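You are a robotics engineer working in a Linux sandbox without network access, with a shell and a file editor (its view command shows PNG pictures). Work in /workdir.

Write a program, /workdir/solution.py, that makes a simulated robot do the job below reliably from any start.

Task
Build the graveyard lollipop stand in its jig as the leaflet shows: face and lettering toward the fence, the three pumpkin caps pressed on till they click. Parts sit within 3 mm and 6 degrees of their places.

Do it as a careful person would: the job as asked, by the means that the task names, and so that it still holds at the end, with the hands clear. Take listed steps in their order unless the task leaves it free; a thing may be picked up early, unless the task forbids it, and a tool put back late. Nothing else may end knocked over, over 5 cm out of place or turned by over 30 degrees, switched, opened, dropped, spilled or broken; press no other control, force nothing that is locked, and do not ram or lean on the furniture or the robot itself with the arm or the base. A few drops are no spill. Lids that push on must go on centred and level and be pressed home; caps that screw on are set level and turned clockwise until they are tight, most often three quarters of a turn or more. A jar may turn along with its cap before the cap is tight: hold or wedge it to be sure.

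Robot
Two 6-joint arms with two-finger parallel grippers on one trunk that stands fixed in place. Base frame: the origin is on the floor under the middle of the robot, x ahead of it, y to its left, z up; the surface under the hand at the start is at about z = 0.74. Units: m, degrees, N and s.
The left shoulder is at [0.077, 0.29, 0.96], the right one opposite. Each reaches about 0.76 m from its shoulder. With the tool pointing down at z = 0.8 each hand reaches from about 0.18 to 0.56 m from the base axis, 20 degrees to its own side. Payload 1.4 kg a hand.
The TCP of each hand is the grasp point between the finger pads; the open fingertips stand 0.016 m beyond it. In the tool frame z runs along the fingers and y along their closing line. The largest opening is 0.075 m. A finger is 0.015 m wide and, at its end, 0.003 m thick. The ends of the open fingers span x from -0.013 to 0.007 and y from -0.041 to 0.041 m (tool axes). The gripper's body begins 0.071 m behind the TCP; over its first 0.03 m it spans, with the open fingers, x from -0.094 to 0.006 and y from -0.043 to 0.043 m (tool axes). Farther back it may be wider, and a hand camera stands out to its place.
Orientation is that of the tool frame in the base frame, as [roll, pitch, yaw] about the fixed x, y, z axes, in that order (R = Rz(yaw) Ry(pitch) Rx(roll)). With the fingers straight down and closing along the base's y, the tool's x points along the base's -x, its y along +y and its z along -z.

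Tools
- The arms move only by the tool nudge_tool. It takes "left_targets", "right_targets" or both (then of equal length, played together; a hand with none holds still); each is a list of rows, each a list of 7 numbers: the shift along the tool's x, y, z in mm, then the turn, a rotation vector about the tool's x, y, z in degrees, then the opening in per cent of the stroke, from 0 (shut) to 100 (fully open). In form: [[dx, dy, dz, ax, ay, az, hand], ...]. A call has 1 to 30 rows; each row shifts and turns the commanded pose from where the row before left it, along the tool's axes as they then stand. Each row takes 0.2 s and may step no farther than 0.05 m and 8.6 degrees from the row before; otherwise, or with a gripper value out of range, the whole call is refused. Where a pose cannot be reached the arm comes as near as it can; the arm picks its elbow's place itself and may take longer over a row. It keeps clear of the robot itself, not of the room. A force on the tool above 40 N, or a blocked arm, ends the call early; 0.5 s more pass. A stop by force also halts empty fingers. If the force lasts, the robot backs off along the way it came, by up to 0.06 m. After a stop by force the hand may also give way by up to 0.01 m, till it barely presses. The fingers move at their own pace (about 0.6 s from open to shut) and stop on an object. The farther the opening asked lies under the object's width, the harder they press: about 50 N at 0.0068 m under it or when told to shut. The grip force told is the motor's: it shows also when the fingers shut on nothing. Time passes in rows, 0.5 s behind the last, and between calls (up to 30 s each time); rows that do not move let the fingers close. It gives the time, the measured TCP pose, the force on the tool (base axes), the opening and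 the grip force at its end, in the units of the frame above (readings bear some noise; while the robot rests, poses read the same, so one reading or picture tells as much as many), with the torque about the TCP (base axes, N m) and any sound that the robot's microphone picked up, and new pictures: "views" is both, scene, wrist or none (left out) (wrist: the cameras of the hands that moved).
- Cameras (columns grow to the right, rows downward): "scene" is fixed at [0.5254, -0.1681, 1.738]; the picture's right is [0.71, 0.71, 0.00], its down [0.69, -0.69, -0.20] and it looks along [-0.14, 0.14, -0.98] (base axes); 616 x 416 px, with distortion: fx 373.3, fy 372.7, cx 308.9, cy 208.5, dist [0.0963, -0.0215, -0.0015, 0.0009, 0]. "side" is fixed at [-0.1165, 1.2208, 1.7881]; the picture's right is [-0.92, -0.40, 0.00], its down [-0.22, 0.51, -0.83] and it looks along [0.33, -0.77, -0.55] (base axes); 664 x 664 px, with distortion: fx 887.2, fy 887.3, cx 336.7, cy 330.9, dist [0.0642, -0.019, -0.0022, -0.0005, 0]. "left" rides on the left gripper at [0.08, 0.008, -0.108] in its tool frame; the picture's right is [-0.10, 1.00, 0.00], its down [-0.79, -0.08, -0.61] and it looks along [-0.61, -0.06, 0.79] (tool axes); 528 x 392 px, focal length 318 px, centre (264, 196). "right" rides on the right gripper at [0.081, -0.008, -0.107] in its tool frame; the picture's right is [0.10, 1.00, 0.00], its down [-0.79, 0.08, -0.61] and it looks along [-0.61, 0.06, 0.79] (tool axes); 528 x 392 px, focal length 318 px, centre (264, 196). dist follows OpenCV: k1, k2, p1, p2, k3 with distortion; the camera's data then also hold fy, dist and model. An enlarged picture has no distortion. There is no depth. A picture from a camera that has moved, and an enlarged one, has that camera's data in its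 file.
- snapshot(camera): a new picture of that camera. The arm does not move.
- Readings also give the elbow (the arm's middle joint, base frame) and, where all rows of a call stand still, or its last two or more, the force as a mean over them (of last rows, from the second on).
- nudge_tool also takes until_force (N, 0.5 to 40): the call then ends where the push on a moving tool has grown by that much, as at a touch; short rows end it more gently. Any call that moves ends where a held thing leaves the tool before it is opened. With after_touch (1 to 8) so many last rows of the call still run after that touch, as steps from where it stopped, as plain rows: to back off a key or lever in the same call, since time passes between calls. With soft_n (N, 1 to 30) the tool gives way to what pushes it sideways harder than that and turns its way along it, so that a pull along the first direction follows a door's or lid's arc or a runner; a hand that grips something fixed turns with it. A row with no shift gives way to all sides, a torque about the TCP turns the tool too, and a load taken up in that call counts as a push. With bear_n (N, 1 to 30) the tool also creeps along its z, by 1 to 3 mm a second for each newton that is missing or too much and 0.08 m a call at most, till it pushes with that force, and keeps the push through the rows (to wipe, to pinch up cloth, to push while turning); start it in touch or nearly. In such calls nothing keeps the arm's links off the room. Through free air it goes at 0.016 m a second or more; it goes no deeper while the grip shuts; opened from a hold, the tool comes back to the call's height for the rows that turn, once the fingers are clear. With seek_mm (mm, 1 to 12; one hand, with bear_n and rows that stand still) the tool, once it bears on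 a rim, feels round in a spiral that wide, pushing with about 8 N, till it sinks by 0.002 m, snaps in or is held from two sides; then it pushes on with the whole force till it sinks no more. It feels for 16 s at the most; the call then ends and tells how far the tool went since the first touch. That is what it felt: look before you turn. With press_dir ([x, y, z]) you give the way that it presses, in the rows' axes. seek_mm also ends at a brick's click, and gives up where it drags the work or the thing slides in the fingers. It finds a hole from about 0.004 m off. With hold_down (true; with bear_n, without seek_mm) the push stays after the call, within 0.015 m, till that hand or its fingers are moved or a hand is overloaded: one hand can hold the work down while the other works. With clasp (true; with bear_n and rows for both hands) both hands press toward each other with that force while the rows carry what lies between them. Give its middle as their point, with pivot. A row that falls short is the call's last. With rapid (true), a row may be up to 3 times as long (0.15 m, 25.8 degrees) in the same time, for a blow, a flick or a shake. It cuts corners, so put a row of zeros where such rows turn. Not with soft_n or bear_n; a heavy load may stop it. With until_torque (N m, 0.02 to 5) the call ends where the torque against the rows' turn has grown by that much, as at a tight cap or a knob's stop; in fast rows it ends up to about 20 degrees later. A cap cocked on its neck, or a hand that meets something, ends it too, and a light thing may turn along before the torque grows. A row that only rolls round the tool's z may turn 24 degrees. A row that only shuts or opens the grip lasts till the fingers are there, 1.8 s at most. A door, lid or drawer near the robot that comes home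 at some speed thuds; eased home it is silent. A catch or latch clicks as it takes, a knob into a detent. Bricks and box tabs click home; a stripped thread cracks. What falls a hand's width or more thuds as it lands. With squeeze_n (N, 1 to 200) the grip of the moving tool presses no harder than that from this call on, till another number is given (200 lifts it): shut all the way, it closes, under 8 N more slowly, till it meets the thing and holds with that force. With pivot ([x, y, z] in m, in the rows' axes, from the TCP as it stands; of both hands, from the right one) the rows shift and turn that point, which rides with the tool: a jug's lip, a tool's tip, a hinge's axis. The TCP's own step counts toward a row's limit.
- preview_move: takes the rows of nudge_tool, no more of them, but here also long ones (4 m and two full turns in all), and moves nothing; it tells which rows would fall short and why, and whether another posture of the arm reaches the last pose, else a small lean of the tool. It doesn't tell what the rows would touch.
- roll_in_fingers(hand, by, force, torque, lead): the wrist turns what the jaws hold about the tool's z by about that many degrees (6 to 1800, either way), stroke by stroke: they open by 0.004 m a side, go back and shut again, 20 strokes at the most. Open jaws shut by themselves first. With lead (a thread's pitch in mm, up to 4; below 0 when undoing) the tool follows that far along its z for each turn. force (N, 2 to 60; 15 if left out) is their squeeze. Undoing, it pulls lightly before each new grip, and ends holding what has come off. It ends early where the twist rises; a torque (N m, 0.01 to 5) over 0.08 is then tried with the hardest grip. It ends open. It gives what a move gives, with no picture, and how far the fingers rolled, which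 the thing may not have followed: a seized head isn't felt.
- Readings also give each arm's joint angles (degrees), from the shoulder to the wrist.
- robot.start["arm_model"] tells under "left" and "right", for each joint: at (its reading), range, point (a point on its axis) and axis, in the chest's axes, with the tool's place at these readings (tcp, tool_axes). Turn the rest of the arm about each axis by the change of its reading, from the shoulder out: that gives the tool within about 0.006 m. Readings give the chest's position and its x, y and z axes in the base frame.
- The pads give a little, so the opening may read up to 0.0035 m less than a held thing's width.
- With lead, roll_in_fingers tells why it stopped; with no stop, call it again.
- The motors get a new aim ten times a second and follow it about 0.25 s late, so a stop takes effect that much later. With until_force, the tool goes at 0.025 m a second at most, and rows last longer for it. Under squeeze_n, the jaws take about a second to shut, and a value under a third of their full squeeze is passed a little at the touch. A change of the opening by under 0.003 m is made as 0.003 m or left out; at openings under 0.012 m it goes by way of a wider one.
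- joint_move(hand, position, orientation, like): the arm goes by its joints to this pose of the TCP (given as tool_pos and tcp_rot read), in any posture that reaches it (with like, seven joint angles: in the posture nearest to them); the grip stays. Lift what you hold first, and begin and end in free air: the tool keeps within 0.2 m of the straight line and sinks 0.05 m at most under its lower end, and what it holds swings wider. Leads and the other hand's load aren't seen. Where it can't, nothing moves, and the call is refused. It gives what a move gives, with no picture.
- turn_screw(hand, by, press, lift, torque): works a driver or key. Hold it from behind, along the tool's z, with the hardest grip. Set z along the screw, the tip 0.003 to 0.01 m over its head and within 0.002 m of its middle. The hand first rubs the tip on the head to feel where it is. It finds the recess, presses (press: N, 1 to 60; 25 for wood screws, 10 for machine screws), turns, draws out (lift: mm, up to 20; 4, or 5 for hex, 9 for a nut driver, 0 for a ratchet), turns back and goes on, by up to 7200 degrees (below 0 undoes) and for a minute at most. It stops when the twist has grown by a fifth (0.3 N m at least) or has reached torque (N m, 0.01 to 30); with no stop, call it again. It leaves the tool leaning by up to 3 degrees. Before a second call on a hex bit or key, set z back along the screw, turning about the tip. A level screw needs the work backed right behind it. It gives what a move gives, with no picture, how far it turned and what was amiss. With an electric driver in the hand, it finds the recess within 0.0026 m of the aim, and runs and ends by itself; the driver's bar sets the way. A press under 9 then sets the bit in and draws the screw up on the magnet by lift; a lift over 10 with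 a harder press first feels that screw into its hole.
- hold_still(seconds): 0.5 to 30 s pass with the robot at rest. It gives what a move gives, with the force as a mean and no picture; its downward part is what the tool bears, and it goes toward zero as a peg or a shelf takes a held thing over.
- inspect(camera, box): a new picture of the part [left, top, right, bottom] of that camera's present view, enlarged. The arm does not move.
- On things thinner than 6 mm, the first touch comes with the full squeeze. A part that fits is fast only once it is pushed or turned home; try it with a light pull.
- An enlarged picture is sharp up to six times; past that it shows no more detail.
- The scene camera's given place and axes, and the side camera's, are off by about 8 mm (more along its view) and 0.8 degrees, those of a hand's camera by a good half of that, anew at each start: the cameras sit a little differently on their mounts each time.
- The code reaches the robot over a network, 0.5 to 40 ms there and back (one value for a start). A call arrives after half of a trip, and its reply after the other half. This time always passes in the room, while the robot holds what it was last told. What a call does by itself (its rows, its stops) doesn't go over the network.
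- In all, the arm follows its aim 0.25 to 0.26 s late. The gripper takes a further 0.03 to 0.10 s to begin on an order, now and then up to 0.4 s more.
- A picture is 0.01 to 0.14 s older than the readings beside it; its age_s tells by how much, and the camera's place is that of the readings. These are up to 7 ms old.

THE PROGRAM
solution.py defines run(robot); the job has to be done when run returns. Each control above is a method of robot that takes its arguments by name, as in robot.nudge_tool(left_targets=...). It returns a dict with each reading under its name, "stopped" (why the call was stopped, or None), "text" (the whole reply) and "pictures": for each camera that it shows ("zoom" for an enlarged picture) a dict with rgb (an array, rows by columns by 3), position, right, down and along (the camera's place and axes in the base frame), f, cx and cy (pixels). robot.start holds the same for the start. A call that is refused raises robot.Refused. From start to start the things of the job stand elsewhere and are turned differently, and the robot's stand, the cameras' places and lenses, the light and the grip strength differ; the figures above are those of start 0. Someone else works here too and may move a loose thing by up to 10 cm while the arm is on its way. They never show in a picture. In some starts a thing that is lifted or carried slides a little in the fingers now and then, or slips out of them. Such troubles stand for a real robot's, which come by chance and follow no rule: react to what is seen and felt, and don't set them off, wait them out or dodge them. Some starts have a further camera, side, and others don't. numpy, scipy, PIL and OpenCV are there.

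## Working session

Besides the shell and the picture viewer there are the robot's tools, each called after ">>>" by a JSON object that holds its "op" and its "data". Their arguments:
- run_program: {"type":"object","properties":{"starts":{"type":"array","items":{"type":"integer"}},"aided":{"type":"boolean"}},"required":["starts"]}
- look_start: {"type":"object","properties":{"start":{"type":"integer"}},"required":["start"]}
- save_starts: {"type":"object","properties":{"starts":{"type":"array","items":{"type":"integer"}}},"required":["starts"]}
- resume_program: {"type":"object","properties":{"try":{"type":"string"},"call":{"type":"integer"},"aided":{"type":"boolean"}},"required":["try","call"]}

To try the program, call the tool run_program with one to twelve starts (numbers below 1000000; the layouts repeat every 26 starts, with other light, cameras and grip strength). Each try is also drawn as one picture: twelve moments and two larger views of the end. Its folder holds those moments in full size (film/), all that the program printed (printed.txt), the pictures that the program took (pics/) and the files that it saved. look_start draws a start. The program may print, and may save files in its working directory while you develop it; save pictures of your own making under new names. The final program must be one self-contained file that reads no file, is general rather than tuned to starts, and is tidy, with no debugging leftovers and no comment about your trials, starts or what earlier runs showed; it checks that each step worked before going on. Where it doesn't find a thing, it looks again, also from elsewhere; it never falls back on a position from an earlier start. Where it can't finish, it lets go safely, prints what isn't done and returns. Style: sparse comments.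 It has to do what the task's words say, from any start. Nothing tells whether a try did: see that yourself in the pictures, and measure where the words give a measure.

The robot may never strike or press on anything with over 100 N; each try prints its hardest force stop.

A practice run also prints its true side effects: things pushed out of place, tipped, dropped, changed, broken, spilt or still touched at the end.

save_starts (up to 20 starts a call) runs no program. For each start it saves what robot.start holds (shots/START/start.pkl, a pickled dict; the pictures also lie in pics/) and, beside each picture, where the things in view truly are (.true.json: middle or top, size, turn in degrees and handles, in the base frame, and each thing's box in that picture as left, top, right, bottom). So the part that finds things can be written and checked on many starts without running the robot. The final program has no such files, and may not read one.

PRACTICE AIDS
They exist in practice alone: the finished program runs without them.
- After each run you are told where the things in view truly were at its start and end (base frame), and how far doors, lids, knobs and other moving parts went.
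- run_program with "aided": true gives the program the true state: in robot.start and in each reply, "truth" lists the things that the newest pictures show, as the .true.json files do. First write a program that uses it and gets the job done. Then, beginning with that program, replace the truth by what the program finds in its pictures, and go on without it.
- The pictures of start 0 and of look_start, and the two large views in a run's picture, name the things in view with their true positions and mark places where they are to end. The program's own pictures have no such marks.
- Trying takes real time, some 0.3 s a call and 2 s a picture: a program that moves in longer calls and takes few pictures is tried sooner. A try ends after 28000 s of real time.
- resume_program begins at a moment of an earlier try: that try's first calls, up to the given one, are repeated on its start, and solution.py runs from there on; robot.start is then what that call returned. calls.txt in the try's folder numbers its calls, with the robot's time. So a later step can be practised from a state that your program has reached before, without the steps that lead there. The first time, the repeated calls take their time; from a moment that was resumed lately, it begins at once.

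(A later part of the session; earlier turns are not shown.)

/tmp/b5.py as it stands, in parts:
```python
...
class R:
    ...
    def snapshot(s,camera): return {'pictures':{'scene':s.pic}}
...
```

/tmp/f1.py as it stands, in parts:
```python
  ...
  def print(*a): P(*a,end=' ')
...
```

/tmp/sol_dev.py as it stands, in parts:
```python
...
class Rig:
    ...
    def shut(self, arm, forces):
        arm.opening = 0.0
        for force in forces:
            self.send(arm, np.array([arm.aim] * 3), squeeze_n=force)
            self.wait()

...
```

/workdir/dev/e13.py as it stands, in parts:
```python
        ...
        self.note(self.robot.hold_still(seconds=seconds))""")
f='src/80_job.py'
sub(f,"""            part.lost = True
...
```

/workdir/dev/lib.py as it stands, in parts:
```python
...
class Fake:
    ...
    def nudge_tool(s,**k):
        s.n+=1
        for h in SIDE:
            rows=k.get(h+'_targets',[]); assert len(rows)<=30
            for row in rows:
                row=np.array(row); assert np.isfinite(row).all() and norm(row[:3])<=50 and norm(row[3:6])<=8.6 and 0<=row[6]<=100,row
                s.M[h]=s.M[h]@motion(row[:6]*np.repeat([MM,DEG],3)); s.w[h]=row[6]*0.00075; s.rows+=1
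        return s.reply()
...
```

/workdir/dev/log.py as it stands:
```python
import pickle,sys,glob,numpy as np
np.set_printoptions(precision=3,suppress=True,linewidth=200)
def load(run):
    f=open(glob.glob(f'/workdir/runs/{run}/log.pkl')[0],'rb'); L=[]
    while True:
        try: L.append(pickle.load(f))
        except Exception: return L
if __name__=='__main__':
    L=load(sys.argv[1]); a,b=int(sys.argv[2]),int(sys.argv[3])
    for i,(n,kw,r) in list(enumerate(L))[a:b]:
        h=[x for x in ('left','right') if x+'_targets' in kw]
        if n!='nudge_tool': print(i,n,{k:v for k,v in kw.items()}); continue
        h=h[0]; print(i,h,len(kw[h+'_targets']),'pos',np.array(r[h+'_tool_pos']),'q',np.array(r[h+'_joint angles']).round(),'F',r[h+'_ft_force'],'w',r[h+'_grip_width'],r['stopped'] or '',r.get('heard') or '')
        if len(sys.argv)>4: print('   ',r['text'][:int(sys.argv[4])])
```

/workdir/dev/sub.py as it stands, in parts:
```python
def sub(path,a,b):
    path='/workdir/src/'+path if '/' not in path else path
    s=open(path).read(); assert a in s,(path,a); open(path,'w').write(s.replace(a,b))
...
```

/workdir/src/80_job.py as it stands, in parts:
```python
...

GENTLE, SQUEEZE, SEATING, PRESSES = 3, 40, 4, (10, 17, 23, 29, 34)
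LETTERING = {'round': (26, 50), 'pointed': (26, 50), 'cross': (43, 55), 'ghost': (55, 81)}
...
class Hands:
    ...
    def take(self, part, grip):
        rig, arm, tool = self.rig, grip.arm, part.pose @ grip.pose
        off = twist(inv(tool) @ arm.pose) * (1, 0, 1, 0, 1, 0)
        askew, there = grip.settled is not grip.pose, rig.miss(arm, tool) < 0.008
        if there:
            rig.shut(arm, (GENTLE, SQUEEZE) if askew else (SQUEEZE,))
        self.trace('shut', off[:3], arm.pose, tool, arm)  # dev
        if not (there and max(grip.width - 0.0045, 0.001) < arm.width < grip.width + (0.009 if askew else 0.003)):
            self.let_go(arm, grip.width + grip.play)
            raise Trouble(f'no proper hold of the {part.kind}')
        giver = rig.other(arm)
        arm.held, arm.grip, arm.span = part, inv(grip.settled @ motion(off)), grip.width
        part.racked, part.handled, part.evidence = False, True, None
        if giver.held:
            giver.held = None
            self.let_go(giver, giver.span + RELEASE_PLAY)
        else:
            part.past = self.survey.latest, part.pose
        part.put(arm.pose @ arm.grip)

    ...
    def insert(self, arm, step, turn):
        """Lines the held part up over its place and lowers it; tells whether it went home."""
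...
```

View /tmp/s.png

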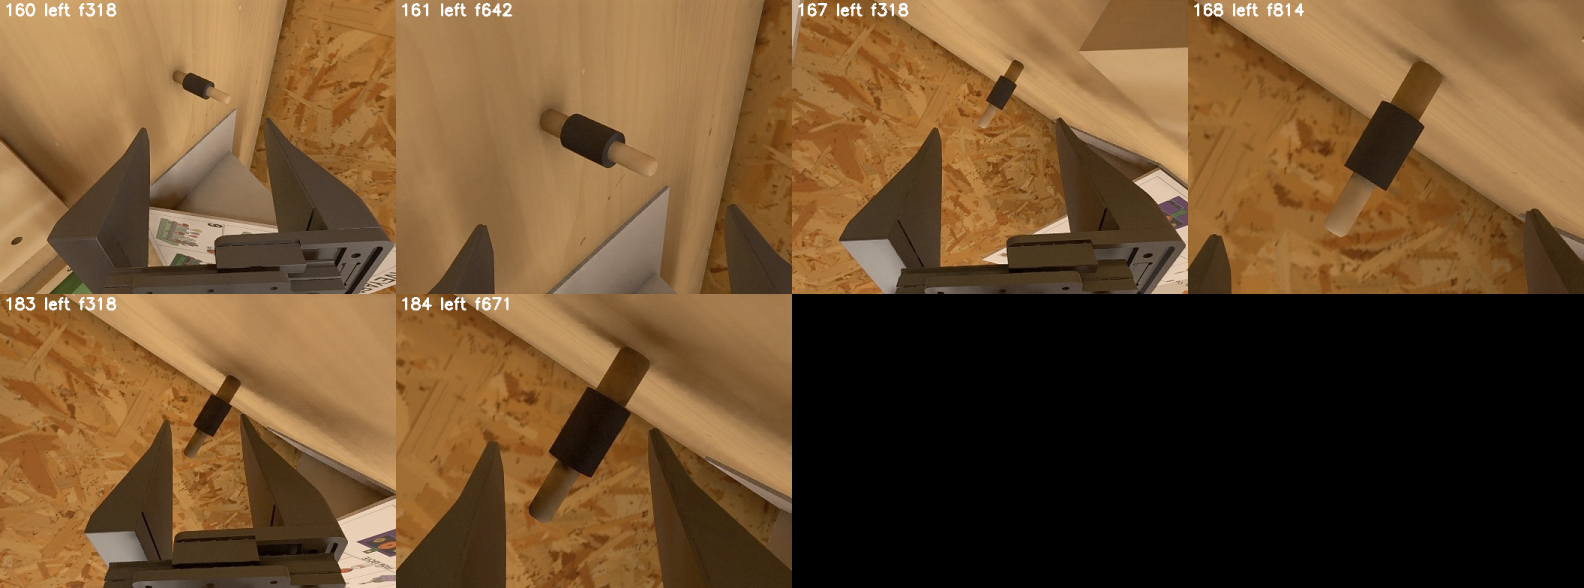

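```bash
cd /workdir && cat > solution.py <<'EOF'
def run(robot):
    r = robot.nudge_tool(left_targets=[[0, 0, 0, 0, 0, 0, 0]] * 3, squeeze_n=200)
    print('w', r['left_grip_width'])
    r = robot.hold_still(seconds=0.5)
    print('w', r['left_grip_width'])
    robot.snapshot(camera='left')
EOF
for r in 044_start173 044_start108 044_start199 041_start43 041_start69 041_start82 041_start95 042_start121 042_start147 042_start69; do echo == $r; grep -m1 -A8 "\] pick .* post" runs/$r/trace.txt | grep -E "pick|shut|let_go|present" | cut -c1-150; done; python3 dev/log.py 044_start108 308 316 | grep -v preview | cut -c1-130;  python3 dev/log.py 044_start199 180 188 | grep -v preview | cut -c1-130; sed -n 183,187p runs/044_start173/calls.txt | cut -c1-200; grep -n "def shut" -A14 src/50_rig.py
```

```text
== 044_start173
  [161] pick left post w15 play 30 tilt 66 at [-3.  0. 21.]
    shut [-0.6  0.   0.2] [-1.8 -1.7  0.1  0.2 -0.2 -0.2] F [-0.4 -0.4 -0.2] w 0.0 
  [188] let_go left w 0.0 F [-0.4 -0.4 -0.2]
== 044_start108
  [270] pick left post w15 play 30 tilt 65 at [ 0.  1. 23.]
    shut [ 3.2 -0.  -0.8] [ 1.9 -2.1 -0.1  0.1  0.2 -0.1] F [ 1.  -0.6 -0.7] w 0.0 
  [321] let_go left w 0.0 F [ 1.  -0.6 -0.7]
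== 044_start199
  [156] pick left post w15 play 28 tilt 67 at [-3.  0. 23.]
    shut [ 0.4  0.  -0.2] [-3.  -3.  -0.8  0.4 -0.6 -0.4] F [ 0.5 -0.5  0.1] w 0.0 
  [192] let_go left w 0.0 F [ 0.5 -0.5  0.1]
== 041_start43
  [158] pick left post w8 play 30 tilt 69 at [-1.  2. 34.]
    shut [2.4 0.  0.6] [-0.7 -0.1 -0.2 -0.2  0.2 -0.2] F [0.1 0.5 0.3] w 6.7 
  [187] present left
== 041_start69
  [148] pick left post w8 play 25 tilt 69 at [-2.  3. 34.]
    shut [-15.1  -0.   -3.5] [-11.1  -8.   -2.7   0.7  -0.6  -0.3] F [0.1 0.2 0.5] w 0.6 
  [175] let_go left w 0.6 F [0.1 0.2 0.5]
== 041_start82
  [236] pick left post w8 play 30 tilt 67 at [-3.  1. 33.]
    shut [-0.1  0.  -0.3] [-2.   0.3  0.3 -0.3 -0.4 -0. ] F [ 1.5 -0.5  0.9] w 6.5 
  [265] present left
== 041_start95
  [151] pick left post w8 play 30 tilt 68 at [-2.  2. 30.]
    shut [ 0.6 -0.   0.5] [-1.8 -2.   0.2  0.  -0.  -0. ] F [-0.9 -0.1 -0.8] w 6.4 
  [178] present left
== 042_start121
  [149] pick left post w8 play 29 tilt 68 at [-3.  1. 31.]
    shut [ 0.7 -0.   0.6] [ 0.7  0.1  1.1 -0.1 -0.1 -0. ] F [-0.1  0.9 -0.4] w 0.0 
  [174] let_go left w 0.0 F [-0.1  0.9 -0.4]
== 042_start147
  [154] pick left post w8 play 30 tilt 69 at [-4.  1. 34.]
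    shut [-0.3  0.  -0.7] [-1.5 -1.5 -1.2  0.6 -0.4  0.2] F [ 0.1 -0.1 -0.9] w 6.9 
  [192] present left
== 042_start69
  [148] pick left post w8 play 30 tilt 66 at [-3.  1. 37.]
    shut [-0.4  0.  -1.2] [-0.4 -0.5 -0.7 -0.1  0.1 -0.1] F [ 0.6 -0.1 -0.1] w 0.0 
  [184] let_go left w 0.0 F [ 0.6 -0.1 -0.1]
308 hold_still {'seconds': 0.5}
309 hold_still {'seconds': 0.5}
310 snapshot {'camera': 'left'}
311 inspect {'camera': 'left', 'box': [121, 57, 380, 249]}
313 left 9 pos [0.734 0.017 0.778] q [ 21.  90.   0.  24.   5.  71. -42.] F [0.1, 0.0, -0.6] w 0.0437  
314 hold_still {'seconds': 0.5}
181 left 9 pos [0.782 0.144 0.782] q [ 15.  92.   0.  21.   2. 112.  48.] F [-0.6, -0.1, 0.1] w 0.043  
182 hold_still {'seconds': 0.5}
184 left 9 pos [0.781 0.144 0.783] q [ 15.  90.   0.  25.   0. 112.  48.] F [1.4, -1.0, -0.6] w 0.043  
185 hold_still {'seconds': 0.5}
186 hold_still {'seconds': 0.5}
187 snapshot {'camera': 'left'}
183 321.1 s snapshot
184 321.1 s inspect
185 325.1 s nudge_tool
186 326.2 s hold_still
187 327.3 s nudge_tool
344:    def shut(self, arm, forces):
345-        arm.opening = 0.0
346-        for force in forces:
347-            self.send(arm, np.array([arm.aim] * 3), squeeze_n=force)
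348-            self.wait()
349-
350-    def waypoints(self, arm, ends):
351-        """Postures that may serve on the way between two others."""
352-        tools = arm.forward(ends)
353-        aside = np.repeat(tools, 12, 0)
354-        aside[:, :3, 3] += RNG.uniform((-0.03, -0.06, 0.01), (0.08, 0.06, 0.1), (24, 3))
355-        offsets = [shift(z=h) @ tools for h in (0.03, 0.07, 0.13)] + [tools @ shift(z=-d) for d in (0.04, 0.09)]
356-        blend = RNG.uniform(0, 1, (36, 1))
357-        high = RNG.normal(blend * ends[0] + (1 - blend) * ends[1] - (0, 20, 0, 0, 0, 0), (15, 15, 18, 15, 15, 30))
358-        raised = [ends - (0, a, b, 0, 0, 0) for a, b in ((8, 0), (18, 0), (25, -15), (40, -25), (0, 15), (10, 25))]
```

```bash
cd /workdir && for r in 044_start173 044_start108 044_start199 042_start121 042_start69; do echo == $r; python3 dev/log.py $r 140 330 | grep -v preview | grep -B2 -m1 " w 0.0 " | cut -c1-130; done
```

```text
== 044_start173
183 snapshot {'camera': 'left'}
184 inspect {'camera': 'left', 'box': [161, 75, 411, 260]}
185 left 3 pos [0.782 0.144 0.784] q [ 14.  92.   0.  21.   3. 111.  49.] F [0.6, 0.5, -0.6] w 0.0  
== 044_start108
316 left 9 pos [0.732 0.017 0.777] q [ 21.  88.   0.  27.   3.  72. -42.] F [0.6, -0.9, 0.1] w 0.0437  
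317 hold_still {'seconds': 0.5}
318 left 3 pos [0.733 0.016 0.778] q [ 21.  89.   0.  26.   4.  71. -42.] F [0.2, -0.6, -0.1] w 0.0  
== 044_start199
187 snapshot {'camera': 'left'}
188 inspect {'camera': 'left', 'box': [145, 72, 403, 264]}
189 left 3 pos [0.783 0.144 0.788] q [ 15.  90.   0.  25.  -0. 112.  48.] F [-0.1, 0.4, -0.9] w 0.0  
== 042_start121
169 snapshot {'camera': 'left'}
170 inspect {'camera': 'left', 'box': [138, 34, 427, 249]}
171 left 3 pos [0.781 0.145 0.79 ] q [ 15.  90.   0.  23.   0. 115.  42.] F [0.2, -0.1, -0.1] w 0.0  
== 042_start69
179 snapshot {'camera': 'left'}
180 inspect {'camera': 'left', 'box': [114, 25, 380, 222]}
181 left 3 pos [0.783 0.146 0.799] q [ 12.  89.   0.  21.   5.  81. -35.] F [3.8, -1.3, -2.7] w 0.0  Traceback (most recent call last):
  File "/workdir/dev/log.py", line 12, in <module>
    if n!='nudge_tool': print(i,n,{k:v for k,v in kw.items()}); continue
                        ~~~~~^^^^^^^^^^^^^^^^^^^^^^^^^^^^^^^^^
BrokenPipeError: [Errno 32] Broken pipe
```

>>> {"op": "resume_program", "data": {"try": "044_start173", "call": 184}}

```text
start 173: the program ran to its end; ended at 324 s after 3 calls; force stops 0; side effects: gy post2 is still touched; picture: runs/045_start173/film.png
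truly, at the start (base frame, m): pegged tree half middle [0.533, -0.344, 0.816], turned -77.0 degrees; forked tree half middle [0.599, -0.328, 0.817], turned -77.0 degrees; round gravestone middle [0.406, -0.414, 0.782], turned -77.0 degrees; cross gravestone middle [0.474, -0.398, 0.788], turned -77.0 degrees; pointed gravestone middle [0.388, -0.337, 0.786], turned -77.0 degrees; plywood ghost middle [0.456, -0.321, 0.796], turned -77.0 degrees; fence post middle [0.493, 0.072, 0.768], turned 39.0 degrees; fence post middle [0.79, 0.15, 0.768], turned 127.0 degrees; fence post middle [0.42, 0.243, 0.768], turned 129.0 degrees; fence rail middle [0.483, -0.078, 0.756], turned -86.0 degrees; yellow ball lollipop middle [0.353, 0.138, 0.748], turned 105.0 degrees; purple ball lollipop middle [0.38, -0.111, 0.748], turned -170.0 degrees; red ball lollipop middle [0.385, 0.039, 0.748], turned 160.0 degrees; pumpkin cap middle [0.501, 0.236, 0.771], turned -90.0 degrees; pumpkin cap middle [0.566, 0.237, 0.771], turned -90.0 degrees; pumpkin cap middle [0.631, 0.237, 0.771], turned -90.0 degrees
truly, at the end (base frame, m): pegged tree half middle [0.533, -0.344, 0.816], turned -77.0 degrees; forked tree half middle [0.599, -0.328, 0.817], turned -77.0 degrees; round gravestone middle [0.406, -0.414, 0.782], turned -77.0 degrees; cross gravestone middle [0.474, -0.398, 0.788], turned -77.0 degrees; pointed gravestone middle [0.388, -0.337, 0.786], turned -77.0 degrees; plywood ghost middle [0.456, -0.321, 0.796], turned -77.0 degrees; fence post middle [0.493, 0.072, 0.768], turned 39.0 degrees; fence post middle [0.792, 0.144, 0.766], turned 135.0 degrees; fence post middle [0.42, 0.243, 0.768], turned 129.0 degrees; fence rail middle [0.483, -0.078, 0.756], turned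 -86.0 degrees; yellow ball lollipop middle [0.353, 0.138, 0.748], turned 105.0 degrees; purple ball lollipop middle [0.38, -0.111, 0.748], turned -170.0 degrees; red ball lollipop middle [0.385, 0.039, 0.748], turned 160.0 degrees; pumpkin cap middle [0.501, 0.236, 0.771], turned -90.0 degrees; pumpkin cap middle [0.566, 0.237, 0.771], turned -90.0 degrees; pumpkin cap middle [0.631, 0.237, 0.771], turned -90.0 degrees
w 0.0133
w 0.0133
```

>>> {"op": "resume_program", "data": {"try": "044_start199", "call": 188}}

```text
start 199: the program ran to its end; ended at 328 s after 3 calls; force stops 0; side effects: gy post2 is still touched; picture: runs/046_start199/film.png
truly, at the start (base frame, m): pegged tree half middle [0.533, -0.344, 0.816], turned -77.0 degrees; forked tree half middle [0.599, -0.328, 0.817], turned -77.0 degrees; round gravestone middle [0.406, -0.414, 0.782], turned -77.0 degrees; cross gravestone middle [0.474, -0.398, 0.788], turned -77.0 degrees; pointed gravestone middle [0.388, -0.337, 0.786], turned -77.0 degrees; plywood ghost middle [0.456, -0.321, 0.796], turned -77.0 degrees; fence post middle [0.493, 0.072, 0.768], turned 39.0 degrees; fence post middle [0.79, 0.15, 0.768], turned 127.0 degrees; fence post middle [0.42, 0.243, 0.768], turned 129.0 degrees; fence rail middle [0.483, -0.078, 0.756], turned -86.0 degrees; yellow ball lollipop middle [0.353, 0.138, 0.748], turned 105.0 degrees; purple ball lollipop middle [0.38, -0.111, 0.748], turned -170.0 degrees; red ball lollipop middle [0.385, 0.039, 0.748], turned 160.0 degrees; pumpkin cap middle [0.501, 0.236, 0.771], turned -90.0 degrees; pumpkin cap middle [0.566, 0.237, 0.771], turned -90.0 degrees; pumpkin cap middle [0.631, 0.237, 0.771], turned -90.0 degrees
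truly, at the end (base frame, m): pegged tree half middle [0.533, -0.344, 0.816], turned -77.0 degrees; forked tree half middle [0.599, -0.328, 0.817], turned -77.0 degrees; round gravestone middle [0.406, -0.414, 0.782], turned -77.0 degrees; cross gravestone middle [0.474, -0.398, 0.788], turned -77.0 degrees; pointed gravestone middle [0.388, -0.337, 0.786], turned -77.0 degrees; plywood ghost middle [0.456, -0.321, 0.796], turned -77.0 degrees; fence post middle [0.493, 0.072, 0.768], turned 39.0 degrees; fence post middle [0.79, 0.143, 0.767], turned 109.0 degrees; fence post middle [0.42, 0.243, 0.768], turned 129.0 degrees; fence rail middle [0.483, -0.078, 0.756], turned -86.0 degrees; yellow ball lollipop middle [0.353, 0.138, 0.748], turned 105.0 degrees; purple ball lollipop middle [0.38, -0.111, 0.748], turned -170.0 degrees; red ball lollipop middle [0.385, 0.039, 0.748], turned 160.0 degrees; pumpkin cap middle [0.501, 0.236, 0.771], turned -90.0 degrees; pumpkin cap middle [0.566, 0.237, 0.771], turned -90.0 degrees; pumpkin cap middle [0.631, 0.237, 0.771], turned -90.0 degrees
w 0.0132
w 0.0132
```

>>> {"op": "resume_program", "data": {"try": "042_start121", "call": 170}}

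```text
start 121: the program ran to its end; ended at 299 s after 3 calls; force stops 0; side effects: gy post2 is still touched; picture: runs/047_start121/film.png
truly, at the start (base frame, m): pegged tree half middle [0.533, -0.344, 0.816], turned -77.0 degrees; forked tree half middle [0.599, -0.328, 0.817], turned -77.0 degrees; round gravestone middle [0.406, -0.414, 0.782], turned -77.0 degrees; cross gravestone middle [0.474, -0.398, 0.788], turned -77.0 degrees; pointed gravestone middle [0.388, -0.337, 0.786], turned -77.0 degrees; plywood ghost middle [0.456, -0.321, 0.796], turned -77.0 degrees; fence post middle [0.493, 0.072, 0.768], turned 39.0 degrees; fence post middle [0.79, 0.15, 0.768], turned 127.0 degrees; fence post middle [0.42, 0.243, 0.768], turned 129.0 degrees; fence rail middle [0.483, -0.078, 0.756], turned -86.0 degrees; yellow ball lollipop middle [0.353, 0.138, 0.748], turned 105.0 degrees; purple ball lollipop middle [0.38, -0.111, 0.748], turned -170.0 degrees; red ball lollipop middle [0.385, 0.039, 0.748], turned 160.0 degrees; pumpkin cap middle [0.501, 0.236, 0.771], turned -90.0 degrees; pumpkin cap middle [0.566, 0.237, 0.771], turned -90.0 degrees; pumpkin cap middle [0.631, 0.237, 0.771], turned -90.0 degrees
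truly, at the end (base frame, m): pegged tree half middle [0.533, -0.344, 0.816], turned -77.0 degrees; forked tree half middle [0.599, -0.328, 0.817], turned -77.0 degrees; round gravestone middle [0.406, -0.414, 0.782], turned -77.0 degrees; cross gravestone middle [0.474, -0.398, 0.788], turned -77.0 degrees; pointed gravestone middle [0.388, -0.337, 0.786], turned -77.0 degrees; plywood ghost middle [0.456, -0.321, 0.796], turned -77.0 degrees; fence post middle [0.493, 0.072, 0.768], turned 39.0 degrees; fence post middle [0.791, 0.142, 0.769], turned 123.0 degrees; fence post middle [0.42, 0.243, 0.768], turned 129.0 degrees; fence rail middle [0.483, -0.078, 0.756], turned -86.0 degrees; yellow ball lollipop middle [0.353, 0.138, 0.748], turned 105.0 degrees; purple ball lollipop middle [0.38, -0.111, 0.748], turned -170.0 degrees; red ball lollipop middle [0.385, 0.039, 0.748], turned 160.0 degrees; pumpkin cap middle [0.501, 0.236, 0.771], turned -90.0 degrees; pumpkin cap middle [0.566, 0.237, 0.771], turned -90.0 degrees; pumpkin cap middle [0.631, 0.237, 0.771], turned -90.0 degrees
w 0.0067
w 0.0067
```

>>> {"op": "resume_program", "data": {"try": "044_start108", "call": 317}}

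```text
start 108: the program ran to its end; ended at 510 s after 3 calls; force stops 0; side effects: gy post3 is still touched; picture: runs/048_start108/film.png
truly, at the start (base frame, m): pegged tree half middle [0.616, -0.364, 0.816], turned -93.0 degrees; forked tree half middle [0.684, -0.367, 0.817], turned -93.0 degrees; round gravestone middle [0.475, -0.397, 0.782], turned -93.0 degrees; cross gravestone middle [0.545, -0.4, 0.788], turned -93.0 degrees; pointed gravestone middle [0.478, -0.317, 0.786], turned -93.0 degrees; plywood ghost middle [0.548, -0.321, 0.796], turned -93.0 degrees; fence post middle [0.42, -0.113, 0.768], turned 100.0 degrees; fence post middle [0.369, -0.055, 0.768], turned -16.0 degrees; fence post middle [0.736, 0.014, 0.768], turned -140.0 degrees; fence rail middle [0.48, -0.094, 0.756], turned -88.0 degrees; yellow ball lollipop middle [0.332, 0.049, 0.748], turned 67.0 degrees; purple ball lollipop middle [0.761, 0.187, 0.748], turned 40.0 degrees; red ball lollipop middle [0.429, 0.037, 0.748], turned -146.0 degrees; pumpkin cap middle [0.479, 0.224, 0.771], turned -90.0 degrees; pumpkin cap middle [0.544, 0.224, 0.771], turned -90.0 degrees; pumpkin cap middle [0.609, 0.224, 0.771], turned -90.0 degrees
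truly, at the end (base frame, m): pegged tree half middle [0.616, -0.364, 0.816], turned -93.0 degrees; forked tree half middle [0.684, -0.367, 0.817], turned -93.0 degrees; round gravestone middle [0.475, -0.397, 0.782], turned -93.0 degrees; cross gravestone middle [0.545, -0.4, 0.788], turned -93.0 degrees; pointed gravestone middle [0.478, -0.317, 0.786], turned -93.0 degrees; plywood ghost middle [0.548, -0.321, 0.796], turned -93.0 degrees; fence post middle [0.42, -0.113, 0.768], turned 100.0 degrees; fence post middle [0.369, -0.055, 0.768], turned -16.0 degrees; fence post middle [0.739, 0.017, 0.767], turned -140.0 degrees; fence rail middle [0.48, -0.094, 0.756], turned -88.0 degrees; yellow ball lollipop middle [0.332, 0.049, 0.748], turned 67.0 degrees; purple ball lollipop middle [0.312, -0.199, 0.748], turned 18.0 degrees; red ball lollipop middle [0.429, 0.037, 0.748], turned -146.0 degrees; pumpkin cap middle [0.544, 0.224, 0.771], turned -90.0 degrees; pumpkin cap middle [0.609, 0.224, 0.771], turned -90.0 degrees; graveyard base middle [0.601, -0.085, 0.754], turned -90.0 degrees
w 0.0133
w 0.0133
```

>>> {"op": "resume_program", "data": {"try": "042_start69", "call": 180}}

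```text
start 69: the program ran to its end; ended at 313 s after 3 calls; force stops 0; side effects: gy post2 is still touched; picture: runs/049_start69/film.png
truly, at the start (base frame, m): pegged tree half middle [0.533, -0.344, 0.816], turned -77.0 degrees; forked tree half middle [0.599, -0.328, 0.817], turned -77.0 degrees; round gravestone middle [0.406, -0.414, 0.782], turned -77.0 degrees; cross gravestone middle [0.474, -0.398, 0.788], turned -77.0 degrees; pointed gravestone middle [0.388, -0.337, 0.786], turned -77.0 degrees; plywood ghost middle [0.456, -0.321, 0.796], turned -77.0 degrees; fence post middle [0.493, 0.072, 0.768], turned 39.0 degrees; fence post middle [0.79, 0.15, 0.768], turned 127.0 degrees; fence post middle [0.42, 0.243, 0.768], turned 129.0 degrees; fence rail middle [0.483, -0.078, 0.756], turned -86.0 degrees; yellow ball lollipop middle [0.353, 0.138, 0.748], turned 105.0 degrees; purple ball lollipop middle [0.38, -0.111, 0.748], turned -170.0 degrees; red ball lollipop middle [0.385, 0.039, 0.748], turned 160.0 degrees; pumpkin cap middle [0.501, 0.236, 0.771], turned -90.0 degrees; pumpkin cap middle [0.566, 0.237, 0.771], turned -90.0 degrees; pumpkin cap middle [0.631, 0.237, 0.771], turned -90.0 degrees
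truly, at the end (base frame, m): pegged tree half middle [0.533, -0.344, 0.816], turned -77.0 degrees; forked tree half middle [0.599, -0.328, 0.817], turned -77.0 degrees; round gravestone middle [0.406, -0.414, 0.782], turned -77.0 degrees; cross gravestone middle [0.474, -0.398, 0.788], turned -77.0 degrees; pointed gravestone middle [0.388, -0.337, 0.786], turned -77.0 degrees; plywood ghost middle [0.456, -0.321, 0.796], turned -77.0 degrees; fence post middle [0.493, 0.072, 0.768], turned 39.0 degrees; fence post middle [0.796, 0.159, 0.769], turned 123.0 degrees; fence post middle [0.42, 0.243, 0.768], turned 129.0 degrees; fence rail middle [0.483, -0.078, 0.756], turned -86.0 degrees; yellow ball lollipop middle [0.353, 0.138, 0.748], turned 105.0 degrees; purple ball lollipop middle [0.38, -0.111, 0.748], turned -170.0 degrees; red ball lollipop middle [0.385, 0.039, 0.748], turned 160.0 degrees; pumpkin cap middle [0.501, 0.236, 0.771], turned -90.0 degrees; pumpkin cap middle [0.566, 0.237, 0.771], turned -90.0 degrees; pumpkin cap middle [0.631, 0.237, 0.771], turned -90.0 degrees
w 0.0063
w 0.0063
```

```bash
cd /workdir && cat src/90_run.py
```

```text
# --------------------------------------------------------------------- job

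class Job(Hands):
    """Works through the leaflet, checking each step and taking it up again where it fails."""

    def __init__(self, rig, survey, steps):
        super().__init__(rig, survey)
        self.steps = steps
        self.spurned = []

    def holder(self):
        return next((arm for arm in self.rig.arms if arm.held), None)

    def unused(self):
        return [part for part in self.survey.parts if not any(step.done and step.part is part for step in self.steps)]

    def near_place(self, step):
        return bool(step.part) and not step.part.lost and self.offset(step)[0] < 0.008

    def stand_back(self):
        for arm in self.rig.arms:
            if not arm.held:
                self.rig.park(arm)
        return True

    def refresh(self):
        """Clears the view and checks where the loose parts are."""
        self.stand_back()
        fitted = [step.part for step in self.steps if self.near_place(step)]
        self.survey.update(self.survey.view(), [part for part in self.unused() if part not in fitted])

    def seek(self, part):
        """Goes over the bench with the hand cameras for a part that the scene camera does not show."""
        rig, spots = self.rig, self.survey.spots((-0.29, 0.2), (-0.33, 0.5), 0.15)
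        low = zone(rig.base.pose, (-330, 250), (-420, 540), (-30, 70))
        rig.things.append(low)
        for spot in sorted(spots, key=lambda spot: spot[0] if part.pose is None else norm(spot - part.pose[:3, 3])):
            arm = self.nearer_arm(spot)
            with contextlib.suppress(*MISHAPS):
                self.watch(arm, spot + box_points((-0.06, -0.06, 0), (0.06, 0.06, 0.02)), (0.26, 0.34), elevation=65)
                self.survey.find(part, rig.look(arm))
            if not part.lost:
                break
        rig.things.remove(low)
        if part.lost:
            self.survey.phantoms.clear()
            self.presume_in_place(part, np.inf)
            raise Trouble(f'the {part.kind} is nowhere to be seen')

    def presume_in_place(self, part, within):
        """Has the next look for a part that was lost near its place begin there."""
        for step in self.steps:
            if step.part is part and part.handled and self.offset(step)[0] < step.rise + within:
                part.put(self.nearest_goal(step))

    def recover(self):
        """Frees the hands after a mishap; a part that is still held stays in its hand."""
        rig = self.rig
        rig.wait()
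        for arm in rig.arms:
            with contextlib.suppress(Trouble):
                if arm.held:
                    self.check_hold(arm)
            with contextlib.suppress(Trouble):
                if arm.held and arm.held.kind == 'cap' and rig.clicked:
                    next(step for step in self.steps if step.part is arm.held).clicked = True
                    self.let_go(arm, arm.span + RELEASE_PLAY)
                elif not arm.held and not arm.opening:
                    self.let_go(arm, arm.width + RELEASE_PLAY)
                elif arm.stopped:
                    rig.line(arm, shift(z=0.025) @ arm.pose if arm.held else arm.pose @ shift(z=-0.03))
            arm.stopped = False
        rig.clicked = False
        for part in self.survey.parts:
            if part.slipped:
                part.slipped = False
                self.presume_in_place(part, 0.01)

    def attempt(self, tries, task, *arguments):
        """Repeats a task until it reports success; tells whether it did."""
        self.spurned = []
        for _ in range(tries):
            try:
                if task(*arguments):
                    return True
            except MISHAPS as trouble:
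                print(trouble)
                if not isinstance(trouble, Trouble): print('Traceback', _tb.format_exc()[-500:])  # dev
                self.recover()
        return False

    # Bringing parts within easy reach

    def rough_grip(self, part):
        """Any grip that gets the part off the bench, with less room round the fingers if need be."""
        for fit in (PICK_PLAY,), *TIGHT_FITS:
            cost, grip = easiest_grip(self.rig, part, self.rig.loose(part), self.spurned, fit)
            skew = (cost > 2.4 or self.spurned) and fit[0] == PICK_PLAY and stretched_grip(self.rig, part)
            print('      rough', fit, round(cost, 1))  # dev
            if skew or np.isfinite(cost):
                return skew or grip
        raise Trouble(f'no way to take the {part.kind}')

    def shut_in(self, part):
        """Whether the parts that come before this one would leave no good way to take it."""
        base = self.rig.base.pose
        if part.lost or apply(inv(base) @ part.pose, part.shape.middle)[0] < 0:
            return False
        last = max(k for k, step in enumerate(self.steps) if step.kind == part.kind)
        built = [Thing(step.kind, base @ step.at) for step in self.steps[:last] if not step.done]
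        return easiest_grip(self.rig, part, self.rig.loose(part) + built)[0] > 2.8

    def bring_forward(self, step):
        """Moves a part of the step's kind, if one would be shut in, to the front of the bench."""
        arm = self.holder()
        if not arm:
            self.refresh()
            parts = [part for part in self.unused() if part.kind == step.kind]
            for part in parts:
                if part.lost and part.handled:
                    self.seek(part)
            part = next(filter(self.shut_in, parts), None)
            if not part:
                return True
            views = self.examine(part)
            grip = self.rough_grip(part)
            self.spurned.append(grip)
            self.pick(part, grip, views)
            self.spurned, arm = [], grip.arm
        planner = Planner(self.rig, arm.held, step)
        self.present(arm, planner)
        self.set_down(arm, planner)
        return False

    # Building

    def offset(self, step):
        """How far the part's middle is from its place, and by how many degrees it is turned."""
        part, place, turns = step.part, self.rig.base.pose @ step.at, PINCHES[step.kind][1]
        turned = (angle(part.pose[:3, 2], UP) if turns is ROUND
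                  else norm(twist(inv(place @ rz(turns)) @ part.pose)[:, 3:], axis=1).min() / DEG)
        return norm(apply(part.pose, part.shape.middle) - apply(place, part.shape.middle)), turned

    def nearest_goal(self, step):
        goals = step.goal(self.rig.base.pose) @ rz(PINCHES[step.kind][1])
        return goals[norm(twist(inv(goals) @ step.part.pose)[:, 3:], axis=1).argmin()]

    def sits(self, step):
        distance, turned = self.offset(step)
        self.trace('result', distance, step.part.pose, self.rig.base.pose @ step.at, self.rig.arms[0])  # dev
        if step.kind == 'cap':
            return distance < ((2.7 if step.reseats < 2 else 4.6) if step.clicked else 1.8 * (step.reseats > 2)) * MM
        if step.reseats > 3:
            return distance < 4.6 * MM and turned < 5.8
        if step.kind in STICK_HOLES:
            return distance < 4.6 * MM and turned < 3.95
        return distance < 2.7 * MM and turned < 5.8

    def check(self, step):
        part = step.part
        return self.fit(part, self.seated(part), self.stereo(step, surround(part, 0.006))) and self.sits(step)

    def choose(self, step):
        """Gives the step the handiest part of its kind."""
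        parts = [part for part in self.unused() if part.kind == step.kind]
        found = [part for part in parts if not part.lost]
        if len(found) > 1:
            found.sort(key=lambda part: Planner(self.rig, part, step).pick()[0])
        step.part = (found or parts)[0]

    def may_relay(self, step):
        return step.kind not in RACK_PLACES and step.relays < 2

    def fetch(self, step, views):
        """Takes the step's part from the bench."""
        part, step.clicked = step.part, False
        planner = Planner(self.rig, part, step)
        cost, grip = planner.pick(spurned=self.spurned)
        rough = not grip or cost > 6.5 and self.may_relay(step)
        grip = self.rough_grip(part) if rough else grip
        self.spurned.append(grip)
        self.pick(part, grip, views)
        self.spurned = []
        if rough:
            self.present(grip.arm, planner)

    def reseat(self, step, views):
        """Grips a part that is nearly in its place and presses it down; if that did not help before, draws it out."""
        rig, part = self.rig, step.part
        if PINCHES[step.kind][1] is ROUND:
            part.put(part.pose @ rz(-heading(inv(rig.base.pose) @ part.pose)))
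        goal = self.nearest_goal(step)
        draw = step.reseats % 2 == 1 and not step.clicked and norm((part.pose - goal)[:3, 3]) > 3.5 * MM
        step.reseats += 1
        lift = step.rise + 2 * HOVER if draw else 0.0
        grip = Planner(rig, part, step).pick(lift, self.spurned, goal)[1]
        if not grip:
            raise Trouble(f'no way to get at the {part.kind}')
        self.spurned.append(grip)
        self.pick(part, grip, views, lift)
        if not draw:
            self.attend(grip.arm, step, goal)
            self.lower(grip.arm, step, goal, 1.5 * MM)
            self.release(grip.arm, step)

    def release(self, arm, step):
        if step.kind in STICK_HOLES:
            self.plumb(arm, step)
        self.let_go(arm, arm.span + RELEASE_PLAY, step.kind not in STICK_HOLES)
        self.rig.clicked = False

    def place(self, arm, step):
        """Puts the held part in, passing it between the hands as far as needed; or sets it down for a new grip."""
        for _ in range(8):
            planner = Planner(self.rig, step.part, step)
            cost, turn = planner.direct(arm)
            way = planner.onward(arm.hold(), cost)
            if (way[0] if way else cost) > (5.2 if self.may_relay(step) else 50):
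                break
            if way:
                arm = self.hand_over(*way[1:])
            elif self.insert(arm, step, turn):
                self.release(arm, step)
                return True
        step.relays += 1
        self.set_down(arm, planner)
        return False

    def build(self, step):
        """One go at a step; tells whether its part now sits in place."""
        if not self.holder():
            self.refresh()
            if not step.part:
                self.choose(step)
            if step.part.lost:
                self.seek(step.part)
            views = self.examine(step.part, self.near_place(step))
            if self.sits(step):
                return True
            distance, turned = self.offset(step)
            if distance < step.rise + HOVER and turned < 15:
                self.reseat(step, views)
                if not self.holder():
                    return self.check(step)
            else:
                self.fetch(step, views)
        if self.holder().held is not step.part:
            raise Trouble('a hand is not free')
        return self.place(self.holder(), step) and self.check(step)

    def review(self):
        """Looks over the finished parts that carry no others and notes which of them no longer sit in place."""
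        done = [step for step in self.steps if step.done]
        rig, steps = self.rig, [step for step in done if not any(step in later.on for later in done)]
        X = np.vstack([skin_of(step.part)[::3] for step in steps])
        views, rays = {}, []
        for arm in rig.arms:
            self.watch(arm, X, (0.27, 0.34), rays, [step.part for step in steps], 50)
            rays.append((arm.pose @ arm.lens)[:3, 3] - X.mean(0))
        for arm in rig.arms:
            views[arm] = self.base_views(arm, X)[0]
        for step in steps:
            part = step.part
            close = [rig.enlarge(arm.hand, view, surround(part, 0.008)) or view for arm, view in views.items()]
            step.doubted = not (self.fit(part, self.seated(part), close) and self.sits(step))
        return True

    def confirm(self, step):
        self.examine(step.part, True)
        return self.sits(step)

    def mend(self):
        """Sets right the finished parts that have shifted, and then looks them over once more."""
        for _ in range(2):
            if any(step.done for step in self.steps) and not self.holder():
                self.attempt(3, self.review)
            doubted = [step for step in self.steps if step.doubted]
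            for step in doubted:
                step.reseats, step.doubted = min(step.reseats, 2), False
                step.done = self.attempt(1, self.confirm, step)
            shifted = [step for step in doubted if not step.done]
            for step in shifted:
                step.done = self.attempt(8, self.build, step)
                self.empty_hands()
            if not shifted:
                break

    def work(self):
        for step in {step.kind: step for step in self.steps if step.kind in STRETCHES}.values():
            if any(self.shut_in(part) for part in self.unused() if part.kind == step.kind):
                self.attempt(10, self.bring_forward, step)
                self.empty_hands()
        for step in [step for step in self.steps if not step.done]:
            self.begin(step)  # dev
            for again in range(3):
                if again or step.kind in ('ghost', 'rail'):
                    self.empty_hands()
                    self.mend()
                step.done = all(under.done for under in step.on) and self.attempt(7, self.build, step)
                if step.done:
                    break
            else:
                if 'WHICH' in globals(): print('Not d: step', step.kind); self.empty_hands(); continue  # dev
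                return
        self.mend()

    def empty_hands(self):
        """Puts down whatever is still held."""
        for _ in range(3):
            if self.holder():
                self.recover()
            arm = self.holder()
            if arm:
                step = next(step for step in self.steps if step.kind == arm.held.kind)
                with contextlib.suppress(*MISHAPS):
                    self.set_down(arm, Planner(self.rig, arm.held, step))


def prepare(robot, steps):
    """Finds the base, calibrates the arms against it and surveys the bench."""
    rig = Rig(robot)
    unseen = [zone(np.eye(4), (170, 1000), (-700, 700), (700, 890))]
    rig.things += unseen
    for posture in (PARKED, RAISED, PARKED):
        for arm in rig.arms:
            rig.move(arm, posture)
        picture = straightened(robot.snapshot(camera='scene')['pictures']['scene'])
        found = find_base(picture)
        if found:
            break
    else:
        raise Trouble('the base is not to be seen')
    base, balance = found
    rig.things.remove(unseen[0])
    rig.first_base, rig.base = base, Thing('base', base)
    unseen = [zone(base, (130, 500), (-400, 700), (0, 400)), zone(base, (-500, 500), (-500, -400), (0, 900)),
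              zone(base, (-330, 500), (-500, 700), (-30, 45)), zone(base, (-250, 150), (-500, -140), (-30, 130))]
    rig.things += [rig.base, *unseen]
    for arm in rig.arms:
        calibrate(rig, arm)
        rig.park(arm)
    rig.things = [thing for thing in rig.things if thing not in unseen] + surroundings(rig.base.pose)
    camera = rig.base.pose @ inv(base) @ camera_pose(picture)
    job = Job(rig, Survey(rig, [Thing(step.kind) for step in steps], camera, balance), steps)
    job.refresh()
    return job


def run(robot):
    steps = leaflet_steps()
    try:
        job = prepare(robot, steps)
        try:
            job.work()
        finally:
            job.empty_hands()
            job.attempt(3, job.stand_back)
    except MISHAPS as trouble:
        print(trouble)
    left = [step.kind for step in steps if not step.done]
    print('Not done: ' + ', '.join(left) if left else 'The stand is built.')
```

```bash
cd /workdir && python3 - <<'EOF'
import sys; sys.path.insert(0,'dev')
from sub import sub
sub('src/80_job.py', "GENTLE, SQUEEZE, SEATING, PRESSES = 3, 40, 4, (10, 17, 23, 29, 34)", "GENTLE, SQUEEZE, SNATCH = 3, 40, 200\nSEATING, PRESSES = 4, (10, 17, 23, 29, 34)")
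sub('src/80_job.py', "            rig.shut(arm, (GENTLE, SQUEEZE) if askew else (SQUEEZE,))\n", "            # Skew fingers tip the part, so they must have it before it can fall.\n            rig.shut(arm, (SNATCH, SQUEEZE) if askew else (SQUEEZE,))\n")
EOF
grep -n "SNATCH" src/*; cp -r src dev/src_050; ./build.sh dev/trace.py dev/harness.py; df -h /workdir | tail -1
```

```text
src/80_job.py:3:GENTLE, SQUEEZE, SNATCH = 3, 40, 200
src/80_job.py:210:            rig.shut(arm, (SNATCH, SQUEEZE) if askew else (SQUEEZE,))
3036 solution.py
/dev/vda        252G   18G   64G  22% /
```

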